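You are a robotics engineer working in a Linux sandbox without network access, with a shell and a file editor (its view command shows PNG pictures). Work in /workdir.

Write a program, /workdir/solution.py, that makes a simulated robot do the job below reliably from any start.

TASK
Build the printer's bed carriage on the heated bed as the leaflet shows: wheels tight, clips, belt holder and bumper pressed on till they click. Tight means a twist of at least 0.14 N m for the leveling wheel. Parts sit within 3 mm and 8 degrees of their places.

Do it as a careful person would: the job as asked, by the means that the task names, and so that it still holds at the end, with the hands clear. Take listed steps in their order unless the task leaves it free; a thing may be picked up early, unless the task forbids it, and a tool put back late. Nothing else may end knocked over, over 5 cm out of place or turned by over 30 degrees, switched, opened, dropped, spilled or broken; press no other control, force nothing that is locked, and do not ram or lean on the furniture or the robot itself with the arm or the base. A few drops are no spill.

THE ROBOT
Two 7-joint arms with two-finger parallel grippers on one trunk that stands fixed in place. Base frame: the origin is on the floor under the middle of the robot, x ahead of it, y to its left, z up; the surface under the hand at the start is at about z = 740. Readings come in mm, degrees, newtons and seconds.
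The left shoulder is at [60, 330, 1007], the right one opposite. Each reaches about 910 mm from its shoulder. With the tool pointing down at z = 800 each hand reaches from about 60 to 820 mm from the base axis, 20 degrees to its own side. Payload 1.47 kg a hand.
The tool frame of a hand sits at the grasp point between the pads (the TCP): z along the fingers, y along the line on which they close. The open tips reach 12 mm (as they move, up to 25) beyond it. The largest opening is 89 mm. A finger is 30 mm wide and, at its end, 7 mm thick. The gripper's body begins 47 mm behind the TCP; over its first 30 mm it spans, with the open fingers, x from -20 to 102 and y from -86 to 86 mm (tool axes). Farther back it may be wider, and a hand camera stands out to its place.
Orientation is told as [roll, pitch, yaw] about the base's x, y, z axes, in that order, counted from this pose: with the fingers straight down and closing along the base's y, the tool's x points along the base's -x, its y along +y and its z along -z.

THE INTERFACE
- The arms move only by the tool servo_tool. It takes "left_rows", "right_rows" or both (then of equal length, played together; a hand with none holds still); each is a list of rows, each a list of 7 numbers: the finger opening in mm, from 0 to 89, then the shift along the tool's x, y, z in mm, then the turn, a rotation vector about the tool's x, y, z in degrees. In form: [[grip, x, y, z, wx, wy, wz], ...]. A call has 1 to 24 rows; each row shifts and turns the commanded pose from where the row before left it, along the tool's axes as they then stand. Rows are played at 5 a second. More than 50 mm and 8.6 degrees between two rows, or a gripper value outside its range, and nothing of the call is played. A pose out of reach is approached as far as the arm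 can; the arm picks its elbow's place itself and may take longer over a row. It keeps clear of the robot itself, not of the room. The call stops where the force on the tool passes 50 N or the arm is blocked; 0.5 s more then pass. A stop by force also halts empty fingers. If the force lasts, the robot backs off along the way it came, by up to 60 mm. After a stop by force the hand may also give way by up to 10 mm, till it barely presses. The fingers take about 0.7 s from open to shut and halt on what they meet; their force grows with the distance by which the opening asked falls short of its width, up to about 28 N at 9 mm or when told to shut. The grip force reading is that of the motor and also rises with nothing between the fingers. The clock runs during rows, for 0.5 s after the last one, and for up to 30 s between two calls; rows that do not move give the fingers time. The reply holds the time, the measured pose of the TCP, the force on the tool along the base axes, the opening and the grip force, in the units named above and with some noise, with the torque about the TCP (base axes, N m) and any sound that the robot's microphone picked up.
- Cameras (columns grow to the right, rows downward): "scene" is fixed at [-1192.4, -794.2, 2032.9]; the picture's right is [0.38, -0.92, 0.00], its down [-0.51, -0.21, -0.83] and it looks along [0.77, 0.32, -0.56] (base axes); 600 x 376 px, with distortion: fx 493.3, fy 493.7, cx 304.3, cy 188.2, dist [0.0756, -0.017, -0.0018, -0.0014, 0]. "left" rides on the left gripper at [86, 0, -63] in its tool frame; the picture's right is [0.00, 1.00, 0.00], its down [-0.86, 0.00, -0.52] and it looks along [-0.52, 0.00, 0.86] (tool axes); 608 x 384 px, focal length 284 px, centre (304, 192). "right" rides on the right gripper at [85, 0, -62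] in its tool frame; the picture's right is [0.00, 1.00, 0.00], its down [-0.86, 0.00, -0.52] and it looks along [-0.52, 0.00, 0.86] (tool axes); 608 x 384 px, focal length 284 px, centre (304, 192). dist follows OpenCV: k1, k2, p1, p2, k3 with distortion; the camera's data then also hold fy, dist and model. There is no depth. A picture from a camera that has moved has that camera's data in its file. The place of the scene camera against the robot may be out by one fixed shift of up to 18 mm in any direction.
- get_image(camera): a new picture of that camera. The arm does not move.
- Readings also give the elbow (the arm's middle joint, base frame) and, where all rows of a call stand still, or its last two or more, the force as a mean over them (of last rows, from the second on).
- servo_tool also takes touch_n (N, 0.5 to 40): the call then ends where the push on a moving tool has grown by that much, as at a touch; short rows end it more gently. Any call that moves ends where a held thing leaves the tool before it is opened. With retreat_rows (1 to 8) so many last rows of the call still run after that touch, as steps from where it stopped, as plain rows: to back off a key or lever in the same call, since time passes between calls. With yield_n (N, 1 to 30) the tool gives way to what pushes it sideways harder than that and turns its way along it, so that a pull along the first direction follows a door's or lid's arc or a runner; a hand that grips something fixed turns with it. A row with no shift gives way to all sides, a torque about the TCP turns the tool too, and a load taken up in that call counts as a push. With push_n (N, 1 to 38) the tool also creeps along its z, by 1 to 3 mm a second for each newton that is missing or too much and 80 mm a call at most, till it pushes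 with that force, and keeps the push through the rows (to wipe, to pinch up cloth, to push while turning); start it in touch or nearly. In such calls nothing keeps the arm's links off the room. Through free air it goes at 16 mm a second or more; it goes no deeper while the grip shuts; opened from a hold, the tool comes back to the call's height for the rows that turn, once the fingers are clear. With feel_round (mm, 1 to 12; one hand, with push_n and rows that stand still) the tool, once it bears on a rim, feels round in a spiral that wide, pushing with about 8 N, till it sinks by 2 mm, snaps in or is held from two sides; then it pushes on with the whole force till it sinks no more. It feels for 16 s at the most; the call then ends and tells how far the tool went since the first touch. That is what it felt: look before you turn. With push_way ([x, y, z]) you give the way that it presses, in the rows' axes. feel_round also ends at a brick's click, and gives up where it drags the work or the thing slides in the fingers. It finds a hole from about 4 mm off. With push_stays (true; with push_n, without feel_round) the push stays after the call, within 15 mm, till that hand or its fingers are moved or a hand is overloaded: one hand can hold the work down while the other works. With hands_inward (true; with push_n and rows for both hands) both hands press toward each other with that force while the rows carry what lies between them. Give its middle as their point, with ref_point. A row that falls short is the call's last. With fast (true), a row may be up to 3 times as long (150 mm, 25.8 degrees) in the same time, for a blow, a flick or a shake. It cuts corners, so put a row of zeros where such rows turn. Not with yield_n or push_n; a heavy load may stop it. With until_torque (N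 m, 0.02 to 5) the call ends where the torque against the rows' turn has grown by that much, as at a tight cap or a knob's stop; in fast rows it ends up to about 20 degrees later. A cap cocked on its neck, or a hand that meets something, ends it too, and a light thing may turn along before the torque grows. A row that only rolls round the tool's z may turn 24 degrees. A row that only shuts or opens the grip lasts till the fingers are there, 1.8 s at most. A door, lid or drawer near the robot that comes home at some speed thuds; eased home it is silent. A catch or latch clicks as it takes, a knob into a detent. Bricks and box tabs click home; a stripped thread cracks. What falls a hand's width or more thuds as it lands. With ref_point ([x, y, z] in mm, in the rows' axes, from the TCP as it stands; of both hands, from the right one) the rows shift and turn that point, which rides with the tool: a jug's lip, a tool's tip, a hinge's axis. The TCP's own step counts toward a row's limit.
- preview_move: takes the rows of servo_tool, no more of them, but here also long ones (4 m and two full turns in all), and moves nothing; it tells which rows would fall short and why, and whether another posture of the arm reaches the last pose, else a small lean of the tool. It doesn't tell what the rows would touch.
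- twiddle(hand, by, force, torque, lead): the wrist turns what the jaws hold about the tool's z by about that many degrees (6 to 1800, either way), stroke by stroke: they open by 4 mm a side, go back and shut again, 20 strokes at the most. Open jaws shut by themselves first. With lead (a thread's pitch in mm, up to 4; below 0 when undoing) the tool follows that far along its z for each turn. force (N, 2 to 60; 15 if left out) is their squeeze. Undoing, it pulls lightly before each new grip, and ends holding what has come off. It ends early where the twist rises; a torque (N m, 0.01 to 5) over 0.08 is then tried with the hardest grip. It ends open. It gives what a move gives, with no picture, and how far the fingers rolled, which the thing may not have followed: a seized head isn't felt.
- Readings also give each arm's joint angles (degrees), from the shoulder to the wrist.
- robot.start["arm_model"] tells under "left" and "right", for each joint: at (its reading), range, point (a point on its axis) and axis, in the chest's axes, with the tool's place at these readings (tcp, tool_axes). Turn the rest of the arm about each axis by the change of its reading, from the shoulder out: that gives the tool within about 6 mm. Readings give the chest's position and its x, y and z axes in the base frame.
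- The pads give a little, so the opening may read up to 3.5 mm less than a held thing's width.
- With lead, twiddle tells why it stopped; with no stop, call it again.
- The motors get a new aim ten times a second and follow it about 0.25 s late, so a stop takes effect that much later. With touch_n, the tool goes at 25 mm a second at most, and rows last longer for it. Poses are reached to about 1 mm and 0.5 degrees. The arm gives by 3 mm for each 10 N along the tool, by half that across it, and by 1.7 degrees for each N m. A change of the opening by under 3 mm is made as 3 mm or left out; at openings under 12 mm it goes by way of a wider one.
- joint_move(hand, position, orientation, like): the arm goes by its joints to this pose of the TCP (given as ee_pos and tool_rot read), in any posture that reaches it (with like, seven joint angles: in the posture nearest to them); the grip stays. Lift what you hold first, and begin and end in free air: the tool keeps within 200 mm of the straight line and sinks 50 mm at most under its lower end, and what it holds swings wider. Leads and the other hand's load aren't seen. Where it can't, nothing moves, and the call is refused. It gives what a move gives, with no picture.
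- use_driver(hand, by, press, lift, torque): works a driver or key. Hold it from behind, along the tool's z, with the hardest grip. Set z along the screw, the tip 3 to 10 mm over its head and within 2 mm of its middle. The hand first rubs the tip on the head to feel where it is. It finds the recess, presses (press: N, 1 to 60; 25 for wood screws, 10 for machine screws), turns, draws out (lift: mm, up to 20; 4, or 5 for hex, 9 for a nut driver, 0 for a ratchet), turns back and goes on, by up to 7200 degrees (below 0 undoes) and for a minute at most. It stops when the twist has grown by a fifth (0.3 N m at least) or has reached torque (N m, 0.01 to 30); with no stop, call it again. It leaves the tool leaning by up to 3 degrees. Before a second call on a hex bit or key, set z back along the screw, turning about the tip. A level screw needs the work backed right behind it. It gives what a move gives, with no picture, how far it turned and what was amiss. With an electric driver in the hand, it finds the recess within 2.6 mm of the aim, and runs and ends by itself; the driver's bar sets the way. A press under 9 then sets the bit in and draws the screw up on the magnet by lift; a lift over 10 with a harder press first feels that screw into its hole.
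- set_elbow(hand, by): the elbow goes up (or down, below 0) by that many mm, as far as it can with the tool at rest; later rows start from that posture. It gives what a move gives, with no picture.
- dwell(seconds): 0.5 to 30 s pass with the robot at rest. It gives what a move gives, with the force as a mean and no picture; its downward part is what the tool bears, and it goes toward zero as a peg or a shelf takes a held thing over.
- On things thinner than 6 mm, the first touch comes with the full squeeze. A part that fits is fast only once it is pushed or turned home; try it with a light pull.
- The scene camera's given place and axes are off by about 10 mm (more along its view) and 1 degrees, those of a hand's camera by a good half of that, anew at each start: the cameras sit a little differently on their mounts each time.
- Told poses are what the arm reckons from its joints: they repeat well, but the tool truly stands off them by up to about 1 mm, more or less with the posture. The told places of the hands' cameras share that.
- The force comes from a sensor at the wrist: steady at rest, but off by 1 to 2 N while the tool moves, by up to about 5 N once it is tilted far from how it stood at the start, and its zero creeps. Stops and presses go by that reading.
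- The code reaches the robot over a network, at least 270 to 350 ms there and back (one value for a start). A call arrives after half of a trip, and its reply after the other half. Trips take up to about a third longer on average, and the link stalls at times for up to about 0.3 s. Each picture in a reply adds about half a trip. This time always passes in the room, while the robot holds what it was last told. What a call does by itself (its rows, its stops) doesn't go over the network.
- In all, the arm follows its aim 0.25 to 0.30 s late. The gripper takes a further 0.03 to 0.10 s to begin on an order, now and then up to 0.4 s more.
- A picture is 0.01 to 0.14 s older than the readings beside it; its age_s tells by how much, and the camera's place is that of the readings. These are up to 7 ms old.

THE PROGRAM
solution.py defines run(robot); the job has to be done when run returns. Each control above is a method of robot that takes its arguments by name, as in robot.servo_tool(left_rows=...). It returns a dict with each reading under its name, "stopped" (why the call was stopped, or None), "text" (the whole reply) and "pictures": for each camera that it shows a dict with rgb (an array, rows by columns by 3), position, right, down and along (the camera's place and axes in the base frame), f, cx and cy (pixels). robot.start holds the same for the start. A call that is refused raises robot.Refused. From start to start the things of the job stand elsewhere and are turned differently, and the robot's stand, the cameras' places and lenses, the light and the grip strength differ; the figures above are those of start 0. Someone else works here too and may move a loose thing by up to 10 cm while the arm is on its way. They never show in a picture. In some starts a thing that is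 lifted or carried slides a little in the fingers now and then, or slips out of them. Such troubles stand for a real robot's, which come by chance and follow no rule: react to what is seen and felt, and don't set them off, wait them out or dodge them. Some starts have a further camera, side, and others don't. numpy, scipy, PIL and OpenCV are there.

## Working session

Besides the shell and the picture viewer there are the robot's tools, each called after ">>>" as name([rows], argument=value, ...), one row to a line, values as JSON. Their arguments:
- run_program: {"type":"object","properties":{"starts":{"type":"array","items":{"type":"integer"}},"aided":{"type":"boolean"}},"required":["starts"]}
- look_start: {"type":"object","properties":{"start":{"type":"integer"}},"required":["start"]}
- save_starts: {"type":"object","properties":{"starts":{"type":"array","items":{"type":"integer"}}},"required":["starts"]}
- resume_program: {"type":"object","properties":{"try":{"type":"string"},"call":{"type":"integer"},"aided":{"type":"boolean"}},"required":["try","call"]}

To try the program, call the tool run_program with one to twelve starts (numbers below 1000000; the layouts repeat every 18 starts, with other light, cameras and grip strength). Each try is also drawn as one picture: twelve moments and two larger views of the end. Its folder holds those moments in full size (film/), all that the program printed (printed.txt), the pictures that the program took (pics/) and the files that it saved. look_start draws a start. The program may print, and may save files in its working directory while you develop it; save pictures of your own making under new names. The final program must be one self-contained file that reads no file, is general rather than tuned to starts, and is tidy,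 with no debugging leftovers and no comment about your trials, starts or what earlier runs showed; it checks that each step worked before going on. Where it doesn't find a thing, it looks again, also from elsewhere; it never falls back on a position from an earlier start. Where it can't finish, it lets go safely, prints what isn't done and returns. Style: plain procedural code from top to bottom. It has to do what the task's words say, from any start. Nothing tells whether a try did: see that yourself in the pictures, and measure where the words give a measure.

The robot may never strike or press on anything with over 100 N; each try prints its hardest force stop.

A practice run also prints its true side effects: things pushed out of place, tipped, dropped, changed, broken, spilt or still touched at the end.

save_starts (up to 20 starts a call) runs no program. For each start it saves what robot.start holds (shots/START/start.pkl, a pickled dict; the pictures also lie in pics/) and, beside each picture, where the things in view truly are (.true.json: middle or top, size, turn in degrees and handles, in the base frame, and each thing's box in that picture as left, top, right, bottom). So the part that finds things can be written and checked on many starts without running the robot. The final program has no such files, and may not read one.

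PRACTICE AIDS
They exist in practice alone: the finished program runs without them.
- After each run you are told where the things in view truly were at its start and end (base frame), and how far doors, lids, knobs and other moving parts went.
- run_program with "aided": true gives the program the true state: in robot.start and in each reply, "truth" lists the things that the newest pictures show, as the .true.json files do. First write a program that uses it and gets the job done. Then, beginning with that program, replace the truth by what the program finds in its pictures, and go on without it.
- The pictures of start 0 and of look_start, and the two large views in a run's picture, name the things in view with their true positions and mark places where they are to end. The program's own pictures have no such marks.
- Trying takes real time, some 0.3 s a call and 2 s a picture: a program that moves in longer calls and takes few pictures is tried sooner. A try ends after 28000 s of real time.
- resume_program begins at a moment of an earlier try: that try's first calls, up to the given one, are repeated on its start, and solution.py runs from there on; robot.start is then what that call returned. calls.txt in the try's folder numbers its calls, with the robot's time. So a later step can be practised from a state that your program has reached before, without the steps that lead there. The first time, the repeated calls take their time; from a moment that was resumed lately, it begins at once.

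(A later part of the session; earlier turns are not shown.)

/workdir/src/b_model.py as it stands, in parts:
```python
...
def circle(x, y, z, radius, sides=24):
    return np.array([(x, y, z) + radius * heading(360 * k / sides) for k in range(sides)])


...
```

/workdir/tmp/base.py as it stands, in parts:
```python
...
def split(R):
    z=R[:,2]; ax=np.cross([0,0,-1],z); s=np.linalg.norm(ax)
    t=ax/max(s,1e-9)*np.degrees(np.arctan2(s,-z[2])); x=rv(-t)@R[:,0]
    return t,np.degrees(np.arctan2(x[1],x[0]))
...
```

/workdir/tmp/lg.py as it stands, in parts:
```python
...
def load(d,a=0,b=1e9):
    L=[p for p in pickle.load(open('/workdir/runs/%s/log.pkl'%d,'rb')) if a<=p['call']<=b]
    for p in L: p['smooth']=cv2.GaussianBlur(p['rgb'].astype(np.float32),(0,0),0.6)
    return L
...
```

View /workdir/runs/040_start107/film.png

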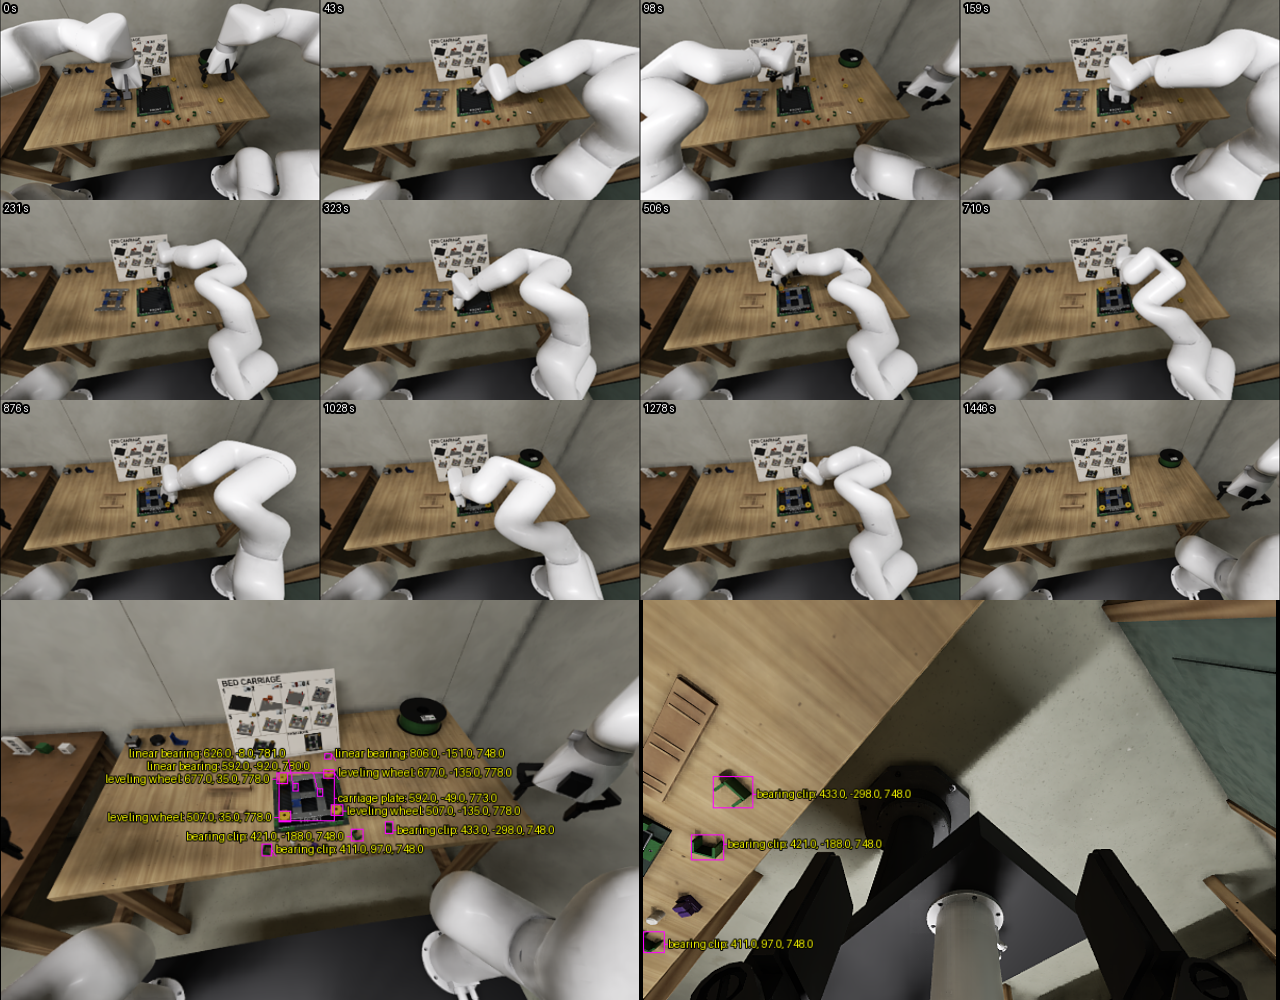

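```bash
cd /workdir && sed -n 1200,1816p solution.py
```

```text
def relay_spots(without):
    """A few bare spots among the things on the table that both hands reach with ease."""
    spots = VIEW_GRID[::6, ::6].reshape(-1, 3) + TABLE * UP
    spots = spots[(spots[:, :2] @ cell["area"][:, :2].T + cell["area"][:, 2]).max(1) < 0]
    reaches = np.array([np.linalg.norm((spots - SHOULDERS[hand])[:, :2], axis=1) for hand in HANDS])
    costs = np.abs(reaches - 480).max(0) + 60 * (height_at(height_map(60, without), spots) > TABLE)
    costs[height_at(height_map(42, without), spots) > TABLE] = np.inf
    chosen = []
    while len(chosen) < 7 and np.isfinite(costs.min()):
        chosen.append(spots[costs.argmin()])
        costs[np.linalg.norm(spots - chosen[-1], axis=1) < 80] = np.inf
    return chosen


def best_relay(part, goal, maps):
    """The first leg of the cheapest way to the goal with new holds taken on the table.

    Each way names how the part rests after this leg and after the next one, and what it costs besides.
    """
    kind, best = part["kind"], {"cost": np.inf}
    wanted, present = rest_of(kind, goal), rest_of(kind, part["place"])
    others = [rest for rest in range(len(RESTS[kind])) if wanted not in (rest, present)]
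    ways = ([(wanted, wanted, RELAY_COST)] + [(rest, wanted, 2.5 * RELAY_COST) for rest in others]
            + [(present, rest, 10 * RELAY_COST) for rest in others if rest != present])
    for (rest, after, relays), spot in itertools.product(ways, relay_spots(part)):
        for yaw in range(0, RESTS[kind][rest][1], 30) if relays < best["cost"] else ():
            between = resting(kind, RESTS[kind][rest][0], spot, yaw)
            first = best_transfer(part, part["place"], between, False, maps)
            if first["cost"] + relays < best["cost"]:
                onward = goal if rest == wanted else resting(kind, RESTS[kind][after][0], spot, yaw)
                cost = first["cost"] + relays + best_transfer(part, between, onward, rest == wanted, maps)["cost"]
                if cost < best["cost"]:
                    best = dict(first, cost=cost)
    return best


def pinches(part):
    """Widths, poses of the tool and costs of all holds from straight above on opposite sides of a part."""
    points, holds = carry(part["place"], part["shape"]["at"]), {}
    for side in range(0, 360, 5):
        frame = hand_pose(middle_of(part), side)
        local = carry(inverse(frame), points)
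        depths = np.arange(local[:, 2].min() + 4, local[:, 2].max() - 1.5, 2)
        for aside, depth in itertools.product(range(-30, 31, 3), depths):
            near = local[(np.abs(local[:, 0] - aside) < 16) & (local[:, 2] < depth + 0.5)]
            between = near[np.abs(near[:, 0] - aside) < 13]
            if len(between) > 0.12 * len(local):
                left, right = near[:, 1].min(), near[:, 1].max()
                one, other = (between[np.abs(between[:, 1] - face) < 0.5, 0] for face in (left, right))
                steady = right - left < min(np.ptp(near @ heading(turn)) for turn in (85, 95)) + 0.2
                if steady and len(one) and len(other) and max(one.min(), other.min()) < min(one.max(), other.max()) + 1:
                    hold = frame @ pose((aside, (left + right) / 2, depth - tip_reach(right - left)))
                    holds.setdefault(round(right - left), []).append((hold, 4 * (1 - len(between) / len(local))))
    for width, each in holds.items():
        yield width, np.array([hold for hold, _ in each]), np.array([cost for _, cost in each]) + width / 10


def best_rescue(part, maps):
    """The cheapest way to get a part that is hemmed in out onto the table, whichever way up."""
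    best = {"cost": np.inf}
    foot = (*middle_of(part)[:2], carry(part["place"], part["shape"]["points"])[:, 2].min())
    goals = np.array([level(*spot, yaw) @ shifted(part["place"], np.negative(foot))
                      for spot in relay_spots(part) for yaw in (-45, 0, 45)])
    for (width, tools, costs), hand in itertools.product(pinches(part), HANDS):
        costs = costs + grasp_costs(hand, tools[None], [width + NARROW_GAP], maps)[0]
        if costs.min() < best["cost"]:
            grasp = inverse(part["place"]) @ tools[costs.argmin()]
            giving = strain(hand, goals @ grasp, [width + GAP], maps)
            if np.isfinite(giving.min()):
                best = {"cost": costs.min(), "part": part, "hand": hand, "grasp": grasp, "width": width,
                        "start": part["place"], "goal": goals[giving.argmin()], "opening": width + NARROW_GAP,
                        "seating": False}
    return best


def askew(part):
    return part["kind"] != "plate" and max(rest[2, :3] @ part["place"][2, :3]
                                           for rest, _ in RESTS[part["kind"]]) < np.cos(np.radians(6))


def plan_next_move(kind, goal):
    """Which part to take toward the goal, with which hand, and how.

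    A part that had gone astray comes first; if it lies askew it is put down flat before it is fitted.
    """
    parts = things_that_are("loose", kind)
    maps = [(part, clearance_maps(part)) for part in [part for part in parts if part["examined"]] or parts]
    plans = [best_transfer(part, part["place"], goal, True, each) for part, each in maps if not askew(part)]
    if kind != "plate" and all(plan["cost"] > RELAY_COST + 3 for plan in plans):
        plans += [best_relay(part, goal, each) for part, each in maps]
        if all(np.isinf(plan["cost"]) for plan in plans):
            plans += [best_rescue(part, each) for part, each in maps]
    plan = min(plans, key=lambda plan: plan["cost"])
    if np.isinf(plan["cost"]):
        for part, _ in maps:
            part["doubtful"] = True
        raise Snag(f"no hand can take the {kind}")
    return plan


def turning_range(wheel):
    """The hand, its grasp and the bearings between which it turns a wheel farthest in one stroke."""
    maps, best = clearance_maps(wheel), (30.0, None)
    for hand, (grasp, cost) in itertools.product(HANDS, zip(*grasps("wheel", 0, (0, 0), True))):
        if -1 < lean_of(grasp) < 16 and grasp[0, 0] > 0 and cost < 1.5:
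            sides = outward(hand, wheel["place"][:3, 3]) + np.arange(-130, 131, 5)
            tools = np.array([level(*wheel["place"][:3, 3], side) @ grasp for side in sides])
            ends = np.flatnonzero(np.diff(np.r_[False, strain(hand, tools, (38, 38 + GAP), maps) < 2.9, False]))
            for first, last in zip(sides[ends[::2]], sides[ends[1::2] - 1]):
                worth = last - first - 5 * lean_of(grasp) + 20 * (hand == cell["busy"])
                if worth > best[0]:
                    best = (worth, (hand, grasp, last, first))
    if best[1] is None:
        raise Snag("no hand can turn the wheel")
    return best[1]


def pressing_pose(part):
    """The hand, and the pose in which its shut finger tips stand on top of a part."""
    top = carry(part["place"], part["shape"]["points"][:, 2].max() * UP) + tip_reach(0) * UP
    poses = np.array([hand_pose(top, side) for side in range(0, 360, 15)])
    maps = clearance_maps(part)
    costs = np.array([strain(hand, poses, [0], maps) + 0.5 * (hand != cell["busy"]) for hand in HANDS])
    if np.isinf(costs.min()):
        raise Snag(f"no hand can press the {part['kind']}")
    hand, k = np.unravel_index(costs.argmin(), costs.shape)
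    return HANDS[hand], poses[k]


# ---------------------------------------------------------------- handling the parts

HOVER = 45.0
# How high above its place a part first meets its screw, pin or seat, and where it stops once it is in.
ENTRIES = {"cover": (28, 0), "tall spacer": (28, 0), "short spacer": (25, 0), "plate": (10, 0), "wheel": (6, 3),
           "bearing": (3.5, 0), "clip": (5.5, 1), "bumper": (7.5, 1.7), "holder": (6, 1.7)}
TIGHT = 0.25


def force_on(hand):
    return np.array(reading(hand, "wrist_force"))


def hold_still(hand, rows=3, **options):
    return play(hand, [cell["aim"][hand]] * rows, **options)


def touch_down(hand, goal, stride=1.0, force=4.0):
    """Go down to the goal or to a touch; returns the height that is left."""
    move(hand, goal, stride=stride, touch_n=force)
    return tool(hand)[2, 3] - goal[2, 3]


def reach_down(hand, goal):
    """Lower the open fingers round a part."""
    settle(hand, raised(goal, 22), 0.6)
    if touch_down(hand, goal, 2.5, 6) > 2.5:
        raise Snag("a finger met something")
    settle(hand, goal, 0.6)


def ease(hand, unloaded):
    """Give way until nothing pushes on the tool."""
    for _ in range(8):
        load = force_on(hand) - unloaded
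        if length(load) < 2.5:
            break
        move(hand, shifted(cell["aim"][hand], load * (0.15, 0.15, 0.3)))
    cell["aim"][hand] = tool(hand)


def measure(picture, thing, spread):
    """The pose of a thing as the picture shows it close to where it is thought to be, or None.

    The spread tells how far it may be off sideways, in height and in its turn.
    """
    kind, (aside, height, turn) = thing["kind"], spread
    others = [(other["shape"]["bodies"], other["place"]) for other in things_that_are("fitted") if other is not thing]
    picture = dict(picture, blockers=picture["blockers"] + others)
    turns = kind not in RESTS or RESTS[kind][rest_of(kind, thing["place"])][1] > 1
    place, share = fit([picture], thing["shape"], thing["place"], (aside, aside, height, 0, 0, turn * turns))
    if kind not in COLOURS:
        return place if share > 0.35 else None
    drawn = silhouette(picture, thing["shape"], place) * open_pixels(picture)
    colour = share_of(part_colours(picture)[COLOURS[kind]], drawn)
    if COLOURS[kind] == "grey":
        return place if colour > 0.25 and share > 0.42 else None
    return place if colour > 0.1 and share > 0.25 else None


def check_width(hand, width):
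    if not -6 < reading(hand, "width") - width < 3:
        raise Snag(f"the {hand} hand does not hold the part")


def pick(plan):
    """Look at the part from close by and take hold of it."""
    part, hand, grasp, width, opening = (plan[key] for key in ("part", "hand", "grasp", "width", "opening"))
    part["place"] = plan["start"]
    travel(hand, raised(part["place"] @ grasp, HOVER), opening)
    picture = take_picture(hand)
    place = measure(picture, part, (3, 0.1, 2 if part["kind"] == "plate" else 5))
    if place is None:
        lose(part)
        raise Snag(f"the {part['kind']} is not where it was")
    part.update(place=place, quality=2.0)
    note_parts(picture)
    part["quality"] = 0.0
    goal = place @ grasp
    if np.isinf(strain(hand, goal[None], (width + 3, max(opening - 3, width + 3)), clearance_maps(part))[0]):
        raise Snag(f"no room for the fingers at the {part['kind']}")
    try:
        reach_down(hand, goal)
        if not set_grip(hand, 0):
            raise Snag("a finger met something")
        check_width(hand, width)
    except Snag:
        lose(part)
        raise
    middle = np.array(GRIPS[part["kind"]][0][0])
    shift = carry(inverse(tool(hand)) @ place, middle) - carry(inverse(grasp), middle)
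    forget(part)
    cell["held"] = dict(part, hand=hand, width=width, grasp=shifted(inverse(grasp), shift * (1, 0, 1)))


def let_go(hand, place, state):
    """Open the fingers and lift them off; returns the part."""
    check_width(hand, cell["held"]["width"])
    held, cell["held"] = cell["held"], None
    part = new_thing(held["kind"], place, state, doubtful=held["examined"])
    set_grip(hand, held["width"] + GAP - 3)
    move(hand, raised(cell["aim"][hand], 20), stride=5)
    move(hand, raised(cell["aim"][hand], HOVER - 20))
    return part


def set_down(place):
    """Put the held part down loose."""
    hand = cell["held"]["hand"]
    goal = above_table(place @ inverse(cell["held"]["grasp"]), cell["held"]["width"])
    follow(hand, raised(goal, 25))
    settle(hand, raised(goal, 25), 0.8)
    unloaded = force_on(hand)
    if touch_down(hand, raised(goal, 7), 2.5, 5) < 2:
        touch_down(hand, raised(goal, -4), 1.0, 3)
    ease(hand, unloaded)
    return let_go(hand, place, "loose")


def stands_free(hand):
    """True if the held part is a wheel that no screw stops when it is nudged sideways."""
    if cell["held"]["kind"] != "wheel":
        return False
    start = cell["aim"][hand]
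    free = move(hand, start @ pose((0, 5, 0)), stride=0.6, touch_n=4)
    move(hand, start)
    return free


def enter(hand, goal, rim, rest):
    """Lower the held part onto its screw, pin or seat and feel for the way in; true if it went in."""
    unloaded = force_on(hand)
    settle(hand, raised(goal, rim + 7), 0.3)
    height = touch_down(hand, raised(goal, rest - 3)) + rest - 3
    check_width(hand, cell["held"]["width"])
    if height < rest + min(2.0, 0.35 * (rim - rest)) and not stands_free(hand):
        ease(hand, unloaded)
        return True
    hold_still(hand, push_n=6, feel_round=4, push_way=(-goal[2, :3]).tolist())
    inside = tool(hand)[2, 3] - goal[2, 3] < (rim + rest) / 2 + 0.2 and flat_gap(tool(hand), goal) < 7
    ease(hand, unloaded)
    return inside and not stands_free(hand)


def seat(base, offset):
    """Put the held part in its place on the bed or the plate; returns the part."""
    held = cell["held"]
    hand, (rim, rest) = held["hand"], ENTRIES[held["kind"]]
    follow(hand, raised(base["place"] @ offset @ inverse(held["grasp"]), rim + 12))
    cell["clicked"] = False
    for _ in range(2):
        check_width(hand, held["width"])
        picture = take_picture(hand)
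        picture["blockers"].append((held["shape"]["bodies"], tool(hand) @ held["grasp"]))
        place = measure(picture, base, (1.5, 0.05, 0.3))
        if place is not None:
            base["place"] = place
        if enter(hand, base["place"] @ offset @ inverse(held["grasp"]), rim, rest):
            return let_go(hand, base["place"] @ offset, "fitted")
        move(hand, raised(cell["aim"][hand], 12), stride=4)
    raise Snag(f"the {held['kind']} does not go in")


def check_place(part):
    """Make sure by sight that a part sits in its place, if need be from several sides."""
    hand = cell["busy"]
    for twist in (None, 0, 70, -70):
        picture = take_picture(hand) if twist is None else look_at(hand, middle_of(part), 160, twist, 20)
        if measure(picture, part, (1.2, 1.5, 0.5)) is not None:
            return
    lose(part)
    raise Snag(f"the {part['kind']} is not in its place")


def mean_twist(hand, poses):
    """Play the poses, stand still, and tell the torque about the upright."""
    play(hand, poses + [poses[-1]] * 2)
    return reading(hand, "torque")[2]


def tighten(wheel):
    """Screw a wheel down, stroke by stroke, until it resists with the torque that counts as tight."""
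    hand, grasp, first, last = turning_range(wheel)
    centre = wheel["place"][:3, 3] + UP

    def arc(start, end, step):
        return [level(*centre, side) @ grasp for side in np.linspace(start, end, int(abs(end - start) / step) + 2)[1:]]

    travel(hand, raised(level(*centre, first) @ grasp, 25), 38 + GAP)
    reach_down(hand, level(*centre, first) @ grasp)
    turned = 0
    while turned < 3000:
        unloaded, zero = force_on(hand), reading(hand, "torque")[2]
        set_grip(hand, 0)
        check_width(hand, 38)
        centre += 0.08 * (force_on(hand) - unloaded) * (1, 1, 0)
        side, twist = last, 0.0
        if not play(hand, arc(first, last, 8.3), until_torque=0.1):
            side = first - (first - bearing_of((tool(hand) @ inverse(grasp))[:3, 0]) + 20) % 360 + 20
            while twist < TIGHT and side > last - 10:
                side -= 3
                twist = mean_twist(hand, [level(*centre, side) @ grasp]) - zero
        loaded = force_on(hand)
        set_grip(hand, 38 + GAP)
        if twist >= TIGHT:
            move(hand, raised(cell["aim"][hand], HOVER), stride=10)
            return
        centre += 0.08 * (loaded - force_on(hand)) * (1, 1, 0)
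        turned += first - side
        play(hand, arc(side, first, 22), fast=True)
    move(hand, raised(cell["aim"][hand], HOVER), stride=10)
    wheel.update(state="loose", doubtful=True)
    raise Snag("the wheel does not get tight")


def press(part):
    """Press a part straight down with the shut finger tips until it clicks."""
    hand, goal = pressing_pose(part)
    travel(hand, raised(goal, 25), 0)
    settle(hand, raised(goal, 10), 0.5)
    unloaded = force_on(hand)
    touch_down(hand, raised(goal, -3))
    if tool(hand)[2, 3] < goal[2, 3] + 4.5:
        for _ in range(24):
            load = force_on(hand) - unloaded
            if cell["clicked"] or load[2] > 42 or tool(hand)[2, 3] < goal[2, 3] - 5:
                break
            step = load * (0.12, 0.12, 0) - UP * np.clip(0.25 * (45 - load[2]), 1, 3)
            if not move(hand, shifted(cell["aim"][hand], step)):
                break
    move(hand, raised(goal, 30), stride=8)
    if not cell["clicked"]:
        part.update(state="loose", doubtful=True)
        raise Snag(f"the {part['kind']} does not click")


# ---------------------------------------------------------------- the job

# The leaflet's steps: the part, what it goes on, and its pose there.
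STEPS = ([("cover", "bed", level(*CORNERS[0], 0))]
         + [("tall spacer", "bed", level(*corner, 0)) for corner in CORNERS[1:]]
         + [("short spacer", "bed", level(*CORNERS[0], 3)), ("plate", "bed", level(0, 0, 18))]
         + [("wheel", "plate", level(*corner, 4)) for corner in CORNERS]
         + [("bearing", "plate", level(*seat, 6)) for seat in SEATS]
         + [("clip", "plate", level(*seat, 4)) for seat in SEATS]
         + [("bumper", "plate", level(-85, 0, 4)), ("holder", "plate", level(0, 0, 4))])
LIKELY_STRAY, POSSIBLE_STRAY = 0.4, 0.18
OVERVIEWS = ((600, 130, 50), (420, 130, 30), (520, 260, 40))
BED_VIEWS = ((240, 0, 35), (220, 120, 25), (190, 30, 0), (230, -90, 15))
CLOSE_VIEWS = ((170, -80, 0), (170, 80, 0), (170, 0, 20))
SURVEYS = ((((-120, 130), (130, 130), (130, 390), (-120, 390)), 0, 40),
           (((-170, 20), (-170, 260), (0, 260), (170, 260), (170, 20), (20, 500)), 40, 20),
           (((-150, 130), (150, 130), (150, 400), (-150, 400), (0, 620)), -50, 30))


def missing(kind):
    """How many parts of this kind are not accounted for."""
    return sum(step[0] == kind for step in STEPS) - sum(thing["kind"] == kind for thing in cell["things"])


def survey(hand, spots, twist, lean):
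    """Pictures of the table on one hand's side of the bed."""
    for ahead, aside in spots:
        try:
            yield look_at(hand, carry(only("bed")["place"], (ahead, sign_of(hand) * aside, TABLE - BED_TOP)), 270,
                          sign_of(hand) * twist, lean)
        except Snag:
            continue


def pictures_of(spots, views):
    """Pictures of each spot from each distance, twist and lean that the hand can take up."""
    pictures = []
    for spot, view in itertools.product(spots, views):
        with contextlib.suppress(Snag):
            pictures.append(look_at(nearer_hand(np.mean(spots, 0)), spot, *view))
    if not pictures:
        raise Snag("no place to look from")
    return pictures


def search_table(kinds):
    """Look again at parts that are one too many, then all over the table, until none of these kinds is short."""
    for spot in [middle_of(thing) for thing in loose_parts() if missing(thing["kind"]) < 0]:
        note_parts(look_at(nearer_hand(spot), spot, 170, 0, 20))
    for (spots, twist, lean), hand in itertools.product(SURVEYS[1:] + SURVEYS[:1], reversed(HANDS)):
        pictures = survey(hand, spots, twist, lean)
        while any(missing(kind) > 0 for kind in kinds) and (picture := next(pictures, None)):
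            note_parts(picture)


def overview():
    """Find the leaflet, the bed and the plate from high up, and anew from elsewhere if one of them shows faintly."""
    finders = {"leaflet": find_leaflet, "bed": find_bed, "plate": functools.partial(find_plate, z=TABLE + REST_HEIGHT)}
    found = {kind: [] for kind in finders}
    for ahead, aside, lean in OVERVIEWS:
        wide = {hand: look_at(hand, (ahead, sign_of(hand) * aside, TABLE), 360, sign_of(hand) * 20, lean)
                for hand in HANDS}
        for kind, finder in finders.items():
            found[kind].append((*finder(wide.values()), wide))
        best = {kind: best_of(each) for kind, each in found.items()}
        cell["things"] = []
        for kind, (_, place, _) in best.items():
            new_thing(kind, place, "loose" if kind == "plate" else "fixed")
        if min(each[0] for each in best.values()) > 0.4:
            break
    if best["bed"][0] < 0.2:
        raise Snag("the bed is not to be seen")
    return best["bed"][2]


def find_workplace():
    """Find the large things, calibrate both hand cameras on the bed, and find everything else."""
    for hand in HANDS:
        move(hand, shifted(tool(hand), parking(hand)[:3, 3] - tool(hand)[:3, 3]))
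        straighten(hand, parking(hand))
    wide, pictures = overview(), []
    bed, plate = only("bed"), only("plate")
    for hand in reversed(HANDS):
        target = carry(bed["place"], (-20, 20 * sign_of(hand), 0))
        views = [look_at(hand, target, distance, sign_of(hand) * twist, lean) for distance, twist, lean in BED_VIEWS]
        table = list(survey(hand, *SURVEYS[0]))
        cell["mount"][hand], bed["place"] = calibrate([wide[hand], *views, *table[:2]], cell["mount"][hand],
                                                      bed["place"])
        cell["wood"][hand] = np.median([wood_colour(picture) for picture in table], 0)
        pictures += [dict(picture, camera=picture["tool"] @ cell["mount"][hand]) for picture in views + table]
    plate["place"] = find_plate(pictures, TABLE + REST_HEIGHT)[1]
    new_thing("rest", raised(plate["place"], -REST_HEIGHT), "fixed")
    new_thing("rack", find_rack(pictures, bed["place"])[1], "fixed")
    for picture in pictures:
        note_parts(picture)
    search_table(COLOURS)
    for thing in loose_parts():
        thing["doubtful"] = rest_of(thing["kind"], thing["place"]) != 0
    cell["area"] = ConvexHull([middle_of(thing)[:2] for thing in things_that_are("loose") + [bed]]).equations


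def examine(stray, seat):
    """The score and pose of a part, seen from close by and from three sides."""
    spots = [middle_of(stray)]
    return find_strays(stray["kind"], pictures_of(spots, CLOSE_VIEWS), spots, seat)[0]


def claim_spare(kind):
    """Take a doubtful part that is one too many for the missing one of the same colour."""
    for part in loose_parts():
        if part["doubtful"] and missing(part["kind"]) < 0 < missing(kind) and COLOURS[part["kind"]] == COLOURS[kind]:
            part.update(kind=kind, shape=SHAPES[kind])


def search_around(centre, kind, seat):
    """The score and pose of the likeliest sighting of a part that may lie on top of other things."""
    pictures = pictures_of(centre + [(-85, 75, 0), (20, 75, 0), (-30, 0, 0), (20, -75, 0), (-85, -75, 0)],
                           [(220, 0, 30)])
    for picture in pictures:
        note_parts(picture)
    spots = centre + list(itertools.product(range(-120, 121, 48), range(-120, 121, 48), [0]))
    best = (0.0, None)
    for _, guess in find_strays(kind, pictures, spots, seat)[:4] if missing(kind) > 0 else ():
        score, place = examine({"kind": kind, "shape": SHAPES[kind], "place": guess}, seat)
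        score *= 0.6 ** sum(length(carry(place, SHAPES[kind]["points"].mean(0)) - spot) < 12 for spot in cell["vain"])
        best = best_of([best, (score, place)])
        if score > LIKELY_STRAY:
            break
    return best


def search_everywhere(kind, seat):
    """Look for a part on the bed, on the table, and round where it fell; a faint sighting counts last."""
    bed = only("bed")["place"][:3, 3]
    best = search_around(bed, kind, seat)
    if best[0] < LIKELY_STRAY:
        search_table([kind])
        claim_spare(kind)
        if missing(kind) > 0 and length(cell["falls"].get(kind, bed) - bed) > 60:
            best = best_of([best, search_around(cell["falls"][kind], kind, seat)])
    if missing(kind) > 0 and best[0] > POSSIBLE_STRAY:
        new_thing(kind, best[1], "loose", quality=2.0, examined=True)


def search_plate(spot):
    """Find the plate anew, on its rest, on the table, on the screws or askew between them."""
    pictures = pictures_of([spot], [(300, twist, 30) for twist in (-45, 45, 0)])
    guesses = [find_plate(pictures, TABLE + height)[1] for height in (5, 15, REST_HEIGHT, 35)]
    fits = [fit(pictures, SHAPES["plate"], guess @ pose(turn=tilt), (3, 3, 4, 2, 2, 2))
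            for guess in guesses for tilt in itertools.product((-8, 0, 8), (-8, 0, 8), [0])]
    place, share = max(fits, key=lambda each: each[1])
    if share > 0.35:
        new_thing("plate", place, "loose")
    else:
        cell["lost"].append(place[:3, 3])


def look_for(kind, seat):
    """Make sure of the loose parts of a kind: where any went missing, farther afield, and from close by."""
    if kind == "plate":
        if not things_that_are("loose", kind):
            search_plate(cell["lost"].pop() if cell["lost"] else only("rest")["place"][:3, 3])
        return
    if cell["lost"] or not things_that_are("loose", kind):
        while cell["lost"]:
            spot = cell["lost"].pop()
            note_parts(look_at(nearer_hand(spot), spot, 250, 0, 25))
        claim_spare(kind)
        if missing(kind) > 0:
            search_everywhere(kind, seat)
    for part in things_that_are("loose", kind):
        if part["doubtful"]:
            forget(part)
            score, place = examine(part, seat)
            if score > POSSIBLE_STRAY:
                new_thing(kind, place, "loose", quality=2.0, examined=True)


def recover():
    """Get the hand that was at work free and empty."""
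    hand, held = cell["busy"], cell["held"]
    cell["aim"][hand] = tool(hand)
    if held and reading(hand, "width") > 4:
        move(hand, raised(tool(hand), 30), stride=6)
        try:
            set_down(held["place"])["doubtful"] = True
            return
        except Snag:
            if reading(hand, "width") > 4:
                touch_down(hand, raised(tool(hand), TABLE - tool(hand)[2, 3]), 2.5)
    if held:
        cell["held"], cell["falls"][held["kind"]] = None, np.array([*tool(hand)[:2, 3], TABLE])
        cell["lost"].append(cell["falls"][held["kind"]])
    set_grip(hand, max(cell["grip"][hand], reading(hand, "width") + 8))
    move(hand, raised(tool(hand), 40), stride=6)


def bring(kind, base, offset):
    """Bring a part of this kind to its place, if need be by way of the table; returns the part."""
    for _ in range(5):
        look_for(kind, base["place"] @ offset)
        if not things_that_are("loose", kind):
            raise Snag(f"no {kind} is to be seen")
        plan = plan_next_move(kind, base["place"] @ offset)
        cell["failed"].append(plan["start"] @ plan["grasp"])
        pick(plan)
        cell["failed"][-1] = plan["goal"] @ plan["grasp"]
        part = seat(base, inverse(base["place"]) @ plan["goal"]) if plan["seating"] else set_down(plan["goal"])
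        cell["failed"].pop()
        if plan["seating"]:
            return part
    raise Snag(f"no hold lets the {kind} go in")


def install(kind, base, offset):
    """Do one step of the leaflet, with new tries after whatever goes wrong."""
    part, cell["vain"] = None, []
    for _ in range(10):
        try:
            if not any(thing is part for thing in things_that_are("fitted")):
                part = bring(kind, base, offset)
            check_place(part)
            if kind == "wheel":
                tighten(part)
            if kind in ("clip", "bumper", "holder"):
                press(part)
            return
        except Snag as snag:
            print(f"{snag}: trying again")
            recover()
    raise Snag(f"the {kind} could not be fitted")


def run(robot):
    cell.update(robot=robot, reply=robot.start, things=[], held=None, busy="left", clicked=False, failed=[],
                lost=[], falls={}, wood={})
    cell.update(aim={hand: tool(hand) for hand in HANDS}, grip={hand: WIDE_OPEN for hand in HANDS},
                mount={hand: told_mount(hand) for hand in HANDS})
    steps = list(STEPS)
    try:
        find_workplace()
        while steps:
            kind, base, offset = steps[0]
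            install(kind, only(base), offset)
            steps.pop(0)
    except Snag as trouble:
        print(f"Stopped: {trouble}. Not done: {', '.join(step[0] for step in steps)}.")
    for hand in HANDS:
        with contextlib.suppress(Snag):
            park(hand)
```

```bash
cd /workdir && ls runs/040_start107/pics | tail -116 | tr '\n' ' '; cat runs/040_start107/pics/$(ls runs/040_start107/pics | grep json | tail -1)
```

```text
398_right.json 398_right.png 406_right.json 406_right.png 418_right.json 418_right.png 469_right.json 469_right.png 480_right.json 480_right.png 491_right.json 491_right.png 540_right.json 540_right.png 549_right.json 549_right.png 559_right.json 559_right.png 561_right.json 561_right.png 570_right.json 570_right.png 586_right.json 586_right.png 588_right.json 588_right.png 592_right.json 592_right.png 594_right.json 594_right.png 596_right.json 596_right.png 598_right.json 598_right.png 600_right.json 600_right.png 604_right.json 604_right.png 606_right.json 606_right.png 608_right.json 608_right.png 610_right.json 610_right.png 612_right.json 612_right.png 616_right.json 616_right.png 619_right.json 619_right.png 621_right.json 621_right.png 623_right.json 623_right.png 625_right.json 625_right.png 629_right.json 629_right.png 631_right.json 631_right.png 633_right.json 633_right.png 635_right.json 635_right.png 637_right.json 637_right.png 641_right.json 641_right.png 643_right.json 643_right.png 645_right.json 645_right.png 647_right.json 647_right.png 649_right.json 649_right.png 653_right.json 653_right.png 656_right.json 656_right.png 658_right.json 658_right.png 660_right.json 660_right.png 662_right.json 662_right.png 666_right.json 666_right.png 668_right.json 668_right.png 670_right.json 670_right.png 672_right.json 672_right.png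 676_right.json 676_right.png 680_right.json 680_right.png 682_right.json 682_right.png 684_right.json 684_right.png 686_right.json 686_right.png 688_right.json 688_right.png 693_right.json 693_right.png 695_right.json 695_right.png 697_right.json 697_right.png 699_right.json 699_right.png 701_right.json 701_right.png {"position": [868.1, -116.0, 987.7], "right": [0.1942, -0.9807, 0.0204], "down": [-0.9763, -0.1911, 0.1017], "along": [-0.0959, -0.0397, -0.9946], "f": 284.2, "cx": 304.0, "cy": 192.0, "age_s": 0.032}
```

```bash
cd /workdir && cat > tmp/sheet.py <<'E'
import sys, glob, cv2, numpy as np, json
d=sys.argv[1]; names=sys.argv[2].split(','); pt=np.array([float(x) for x in sys.argv[3].split(',')]) if len(sys.argv)>3 else None
ims=[]
for n in names:
    f=glob.glob(f'{d}/pics/{int(n):03d}_*.png')[0]; im=cv2.imread(f); j=json.load(open(f[:-3]+'json'))
    if pt is not None:
        v=pt-j['position']; z=v@j['along']; u=int(j['cx']+j['f']*(v@j['right'])/z); w=int(j['cy']+j['f']*(v@j['down'])/z)
        cv2.circle(im,(u,w),int(30*j['f']/z),(255,0,255),1)
    cv2.putText(im,n,(5,20),0,0.7,(0,255,255),2); ims.append(im)
while len(ims)%3: ims.append(ims[0]*0)
cv2.imwrite('tmp/sheet.png',np.vstack([np.hstack(ims[i:i+3]) for i in range(0,len(ims),3)]))
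E
python3 tmp/sheet.py runs/040_start107 586,588,592,594,596,598,600,604,606 806,-151,748
```

```text
(no output)
```

View /workdir/tmp/sheet.png

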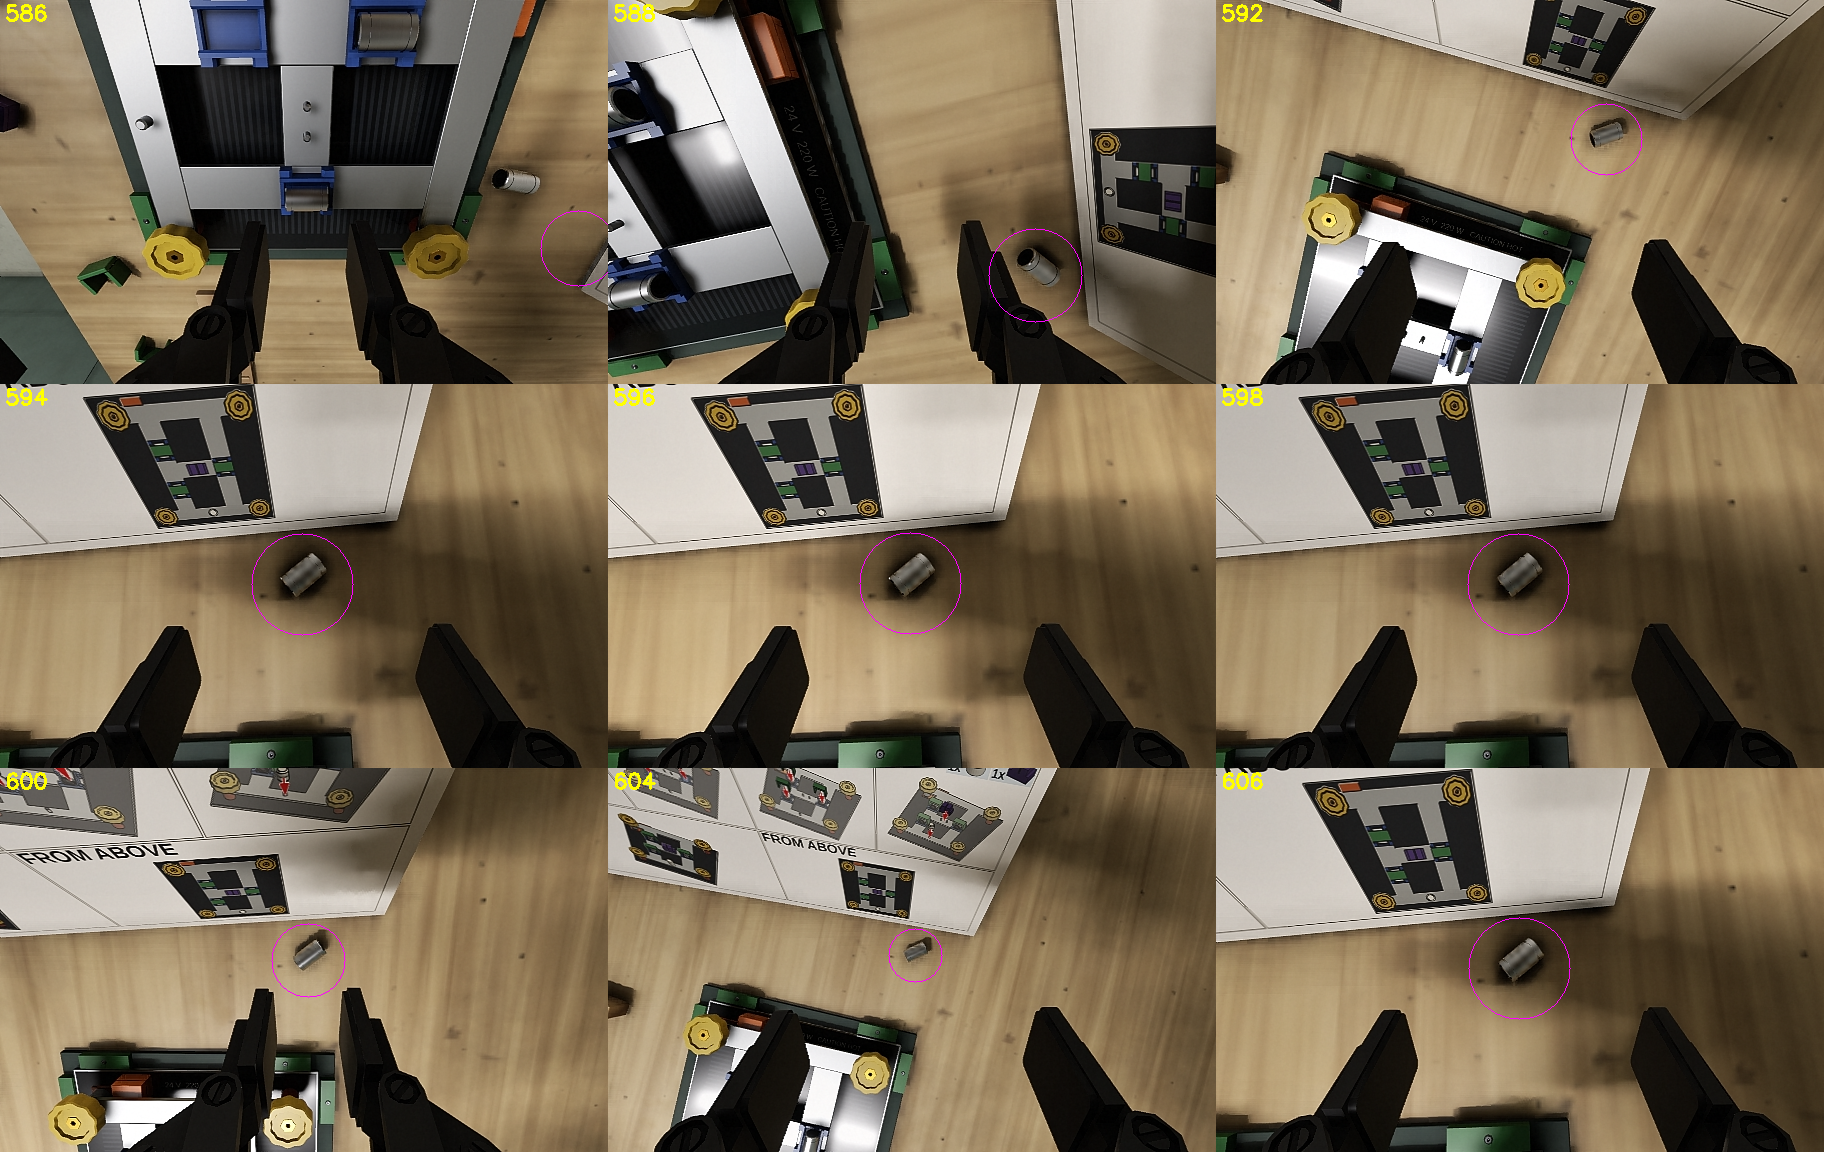

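```bash
cd /workdir && cat tmp/x8.py; echo ------; cat tmp/lg.py; echo -----; cat tmp/ed.py; echo ----; cat tmp/mk.py; echo; cat tmp/trace.py
```

```text
# replay the survey pictures through note_parts and compare with what the run found
from lg import *
import multiprocessing as mp,time,os
cv2.setNumThreads(1)
def one(run):
    S=pickle.load(open('/workdir/runs/%s/states.pkl'%run,'rb'));k=min(S);st=pickle.loads(S[k])
    f='/workdir/tmp/surveys/%s.pkl'%run
    if not os.path.exists(f): pickle.dump([p for p in pickle.load(open('/workdir/runs/%s/log.pkl'%run,'rb')) if p['call']<=k],open(f,'wb'))
    L=pickle.load(open(f,'rb'));cell.update(st);cell['held']=None
    old=[dict({'examined':False,'doubtful':False},**t,shape=SHAPES[t['kind']]) for t in st['things']];cell['things']=[t for t in old if t['kind'] not in COLOURS];t0=time.time()
    for p in L[2:]:
        p['smooth']=cv2.GaussianBlur(p['rgb'].astype(np.float32),(0,0),0.6);p['camera']=p['tool']@cell['mount'][p['hand']];note_parts(p)
    bad=[]
    for t in loose_parts():
        o=min((o for o in old if o['kind']==t['kind']),key=lambda o:length(middle_of(o)-middle_of(t)));d=length(middle_of(o)-middle_of(t))
        if d>2 or rest_of(t['kind'],t['place']): bad.append((t['kind'],round(d,1),rest_of(t['kind'],t['place'])))
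    return run,{k:missing(k) for k in COLOURS if missing(k)},bad,'%.0fs'%(time.time()-t0)
if __name__=='__main__':
    os.makedirs('surveys',exist_ok=True)
    R=[os.path.basename(d) for r in sys.argv[1:] for d in sorted(glob.glob('/workdir/runs/%s_start*'%r))]
    for run in R:
        f='/workdir/tmp/surveys/%s.pkl'%run
        if not os.path.exists(f):
            k=min(pickle.load(open('/workdir/runs/%s/states.pkl'%run,'rb')));pickle.dump([p for p in pickle.load(open('/workdir/runs/%s/log.pkl'%run,'rb')) if p['call']<=k],open(f,'wb'))
    with mp.Pool(2) as pool:
        for r in pool.imap(one,R): print(*r,flush=True)
------
from dev import *
def load(d,a=0,b=1e9):
    L=[p for p in pickle.load(open('/workdir/runs/%s/log.pkl'%d,'rb')) if a<=p['call']<=b]
    for p in L: p['smooth']=cv2.GaussianBlur(p['rgb'].astype(np.float32),(0,0),0.6)
    return L
def upright(im): return im[::-1,::-1]
if __name__=='__main__':
    L=load(sys.argv[1]);a,b=int(sys.argv[2]),int(sys.argv[3]);ims=[];lab=[]
    for p in L:
        if a<=p['call']<=b:
            H=p['held']
            if H and len(sys.argv)>4:
                q=dict(p,blockers=p['blockers'][:1]);ims.append(upright(overlay(q,SHAPES[H['kind']],p['tool']@H['grasp'],300,25)).copy());lab.append(str(p['call']))
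            elif len(sys.argv)<=4: ims.append(p['rgb'][:,:,::-1].copy());lab.append(str(p['call']))
    mont(ims,'a.png',5 if len(sys.argv)>4 else 3,1.0,lab)
-----
def sub(f,a,b,n=1):
    p='/workdir/src/'+f if not f.startswith('/') else f;s=open(p).read()
    assert s.count(a)>=1,('missing',f,a[:70])
    assert n==0 or s.count(a)==n,('count',s.count(a),a[:70])
    open(p,'w').write(s.replace(a,b))
def redo(f,name,new):
    import re
    p='/workdir/src/'+f;s=open(p).read();m=re.search(r'^def %s\(.*?(?=^\S|\Z)'%name,s,re.S|re.M);assert m,name
    i=s.index('\n',m.start());j=re.search(r'\n\n\n\S|\Z',s[i:]).start()+i
    t=s[:m.start()]+new.strip('\n')+(s[j:] if j<len(s) else '\n') if new else s[:m.start()].rstrip('\n')+(s[j:] if j<len(s) else '\n')
    open(p,'w').write(t)
----
# mk.py RUN CALL body.py : a probe that resumes with the program's state at a logged picture
from lg import *
import base64,zlib
run,call=sys.argv[1],int(sys.argv[2])
L=load(run,call-40,call+3);S=pickle.load(open('/workdir/runs/%s/states.pkl'%run,'rb'));C=pickle.loads(S[max(c for c in S if c<=call)])
p=min(L,key=lambda q:abs(q['call']-call));C['things']=p['things'];C['held']=p['held'];C['busy']=p['hand'];C.pop('truth',0)
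blob=base64.b64encode(zlib.compress(pickle.dumps(C))).decode()
open('/workdir/tmp/probe_gen.py','w').write('''
import base64,zlib
def _run(robot):
    cell.update(pickle.loads(zlib.decompress(base64.b64decode(%r))));cell.update(robot=robot,reply=robot.start)
    cell['things']=[dict(t,shape=SHAPES.get(t['kind'])) for t in cell['things']]
    if cell['held']: cell['held']['shape']=SHAPES[cell['held']['kind']]
    cell['aim']={h:tool(h) for h in HANDS};cell['grip']={h:0 if cell['held'] and h==cell['busy'] else reading(h,'width') for h in HANDS}
    body_()
'''%blob+open(sys.argv[3]).read())



# ---- development tracing (not part of the final program)
import pickle,time,traceback
np.set_printoptions(precision=1,suppress=True,linewidth=200)
LOG=[];TR=open('trace.txt','w');NCALL=[0]
def tr(*a):
    print('%4d %4.0f'%(NCALL[0],cell['reply']['clock']),*a,file=TR,flush=True)
def extra(r):
    return ' '.join(l[:170] for l in r['text'].split('\n') if not l.startswith(('left_','right_','chest','clock','head','left joints','right joints','stops so far')))
def near_truth(at):
    T=[t for t in (cell.get('truth') or []) if 'centre' in t]
    if not T: return ''
    t=min(T,key=lambda t:length(np.array(t['centre'])-at));return 'TRUE %s %s y%s t%s'%(t['name'][-7:],np.array(t['centre'])-at,t.get('yaw'),t.get('tilt'))
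class Spy:
    def __init__(s,r): s.r=r;s.start=r.start;s.Refused=r.Refused
    def __getattr__(s,k):
        def call(**kw):
            NCALL[0]+=1
            r=getattr(s.r,k)(**kw)
            if k=='get_image': cell['truth']=r.get('truth');return r
            h=kw.get('hand') or ('left' if 'left_rows' in kw else 'right');e=extra(r);cell['reply']=r
            if e.strip() and (k!='joint_move' or r['stopped']): tr('   >',h[0],tool(h)[:3,3],'F',force_on(h),'w',r[h+'_width'],{a:b for a,b in kw.items() if 'rows' not in a},e.replace('the commanded pose','cp').replace('the force on the tool changed by as much as was asked','touch')[:150])
            return r
        return call
def wrapf(name,before=None,after=None):
    f=globals()[name]
    def g(*a,**k):
        if before: before(*a,**k)
        r=f(*a,**k)
        if after: after(r,*a,**k)
        return r
    globals()[name]=g
def keep(p,h):
    LOG.append({k:v for k,v in p.items() if k!='smooth'}|{'blockers':list(p['blockers']),'truth':cell.get('truth'),'call':NCALL[0],'held':cell['held'] and {k:v for k,v in cell['held'].items() if k!='shape'},'things':[{k:v for k,v in t.items() if k!='shape'} for t in cell['things']]})
wrapf('take_picture',after=keep)
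wrapf('install',before=lambda k,b,o:(tr('==',k,o[:2,3]),STATES.__setitem__(NCALL[0],pickle.dumps({a:b for a,b in cell.items() if a not in('robot','reply','things','truth')}|{'things':[{k:v for k,v in t.items() if k!='shape'} for t in cell['things']]}))))
STATES={}
wrapf('plan_next_move',after=lambda p,*a:tr('plan',p['hand'],'seat' if p['seating'] else 'RELAY' if p['opening']-p['width']>9 else 'RESCUE',p['start'][:3,3],p['goal'][:3,3],'lean %.0f/%.0f cost %.1f'%(lean_of(p['start']@p['grasp']),lean_of(p['goal']@p['grasp']),p['cost'])))
def _meas(r,p,t,s):
    tr('measure',t['kind'],None if r is None else (r[:3,3]-t['place'][:3,3],turn_of(r@inverse(t['place']))[2].round(1)),near_truth(middle_of(dict(t,place=t['place'] if r is None else r))))
wrapf('measure',after=_meas)
def true_in_hand(h):
    H=cell['held'];T=[t for t in (cell.get('truth') or []) if 'centre' in t and H['kind'] in t['name']]
    if not T: return None
    t=min(T,key=lambda t:length(np.array(t['centre'])-tool(h)[:3,3]));return carry(inverse(tool(h)),t['centre']),wrap(t['yaw']-tilt_and_side(tool(h))[1]),t.get('tilt')
def _pk(r,p):
    h=p['hand'];tr('held w',reading(h,'width'));take_picture(h);cell['t0']=true_in_hand(h)
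wrapf('pick',after=_pk)
def slid(h):
    a,b=cell.get('t0'),true_in_hand(h)
    if a and b: tr('SLID' if abs((b[0]-a[0])[2])>1.8 or length(b[0]-a[0])>3.5 else 'kept',cell['held']['kind'],b[0]-a[0],'yaw %.0f'%wrap(b[1]-a[1]),'tilt',a[2],b[2],'w',reading(h,'width'))
def _lg(h,place,state):
    if state=='loose': take_picture(h);slid(h)
wrapf('let_go',before=_lg)
wrapf('enter',before=lambda h,*a:slid(h),after=lambda r,h,g,*a:tr('enter',r,tool(h)[:3,3]-g[:3,3]))
wrapf('mean_twist',after=lambda r,h,p:tr('twist %.2f'%r,force_on(h)))
wrapf('turning_range',after=lambda r,w:tr('turn',r[0],'%.0f %.0f lean %.0f'%(r[2],r[3],lean_of(r[1]))))
wrapf('recover',before=lambda:tr('RECOVER',traceback.format_exc().strip().split('\n')[-1]))
wrapf('ease',before=lambda h,u:tr('ease',force_on(h)-u) if length(force_on(h)-u)>8 else 0)
wrapf('find_workplace',after=lambda r:tr('found',only('bed')['place'][:3,3],{k:missing(k) for k in COLOURS if missing(k)}))
_run=run
def run(robot):
    try: _run(Spy(robot))
    except BaseException:
        tr(traceback.format_exc());raise
    finally:
        tr('END');pickle.dump(LOG,open('log.pkl','wb'));pickle.dump(STATES,open('states.pkl','wb'))
def _st(r,k,p,sp,s):
    m=lambda P:middle_of({'shape':SHAPES[k],'place':P})
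    tr('stray' if len(sp)>1 else 'exam',k,'%.2f'%r[0][0],m(r[0][1])-only('bed')['place'][:3,3],rest_of(k,r[0][1]),'askew' if askew({'kind':k,'place':r[0][1]}) else 'flat',near_truth(m(r[0][1])))
wrapf('find_strays',after=_st)

_print=print
def print(*a,**k):
    if 'file' in k or str(a[0]).startswith('Stopped'): _print(*a,**k)
wrapf('search_plate',after=lambda r,s:tr('plate at',[(t['place'][:3,3],t['place'][2,:3]*57,near_truth(middle_of(t))) for t in things_that_are('loose','plate')]))
```

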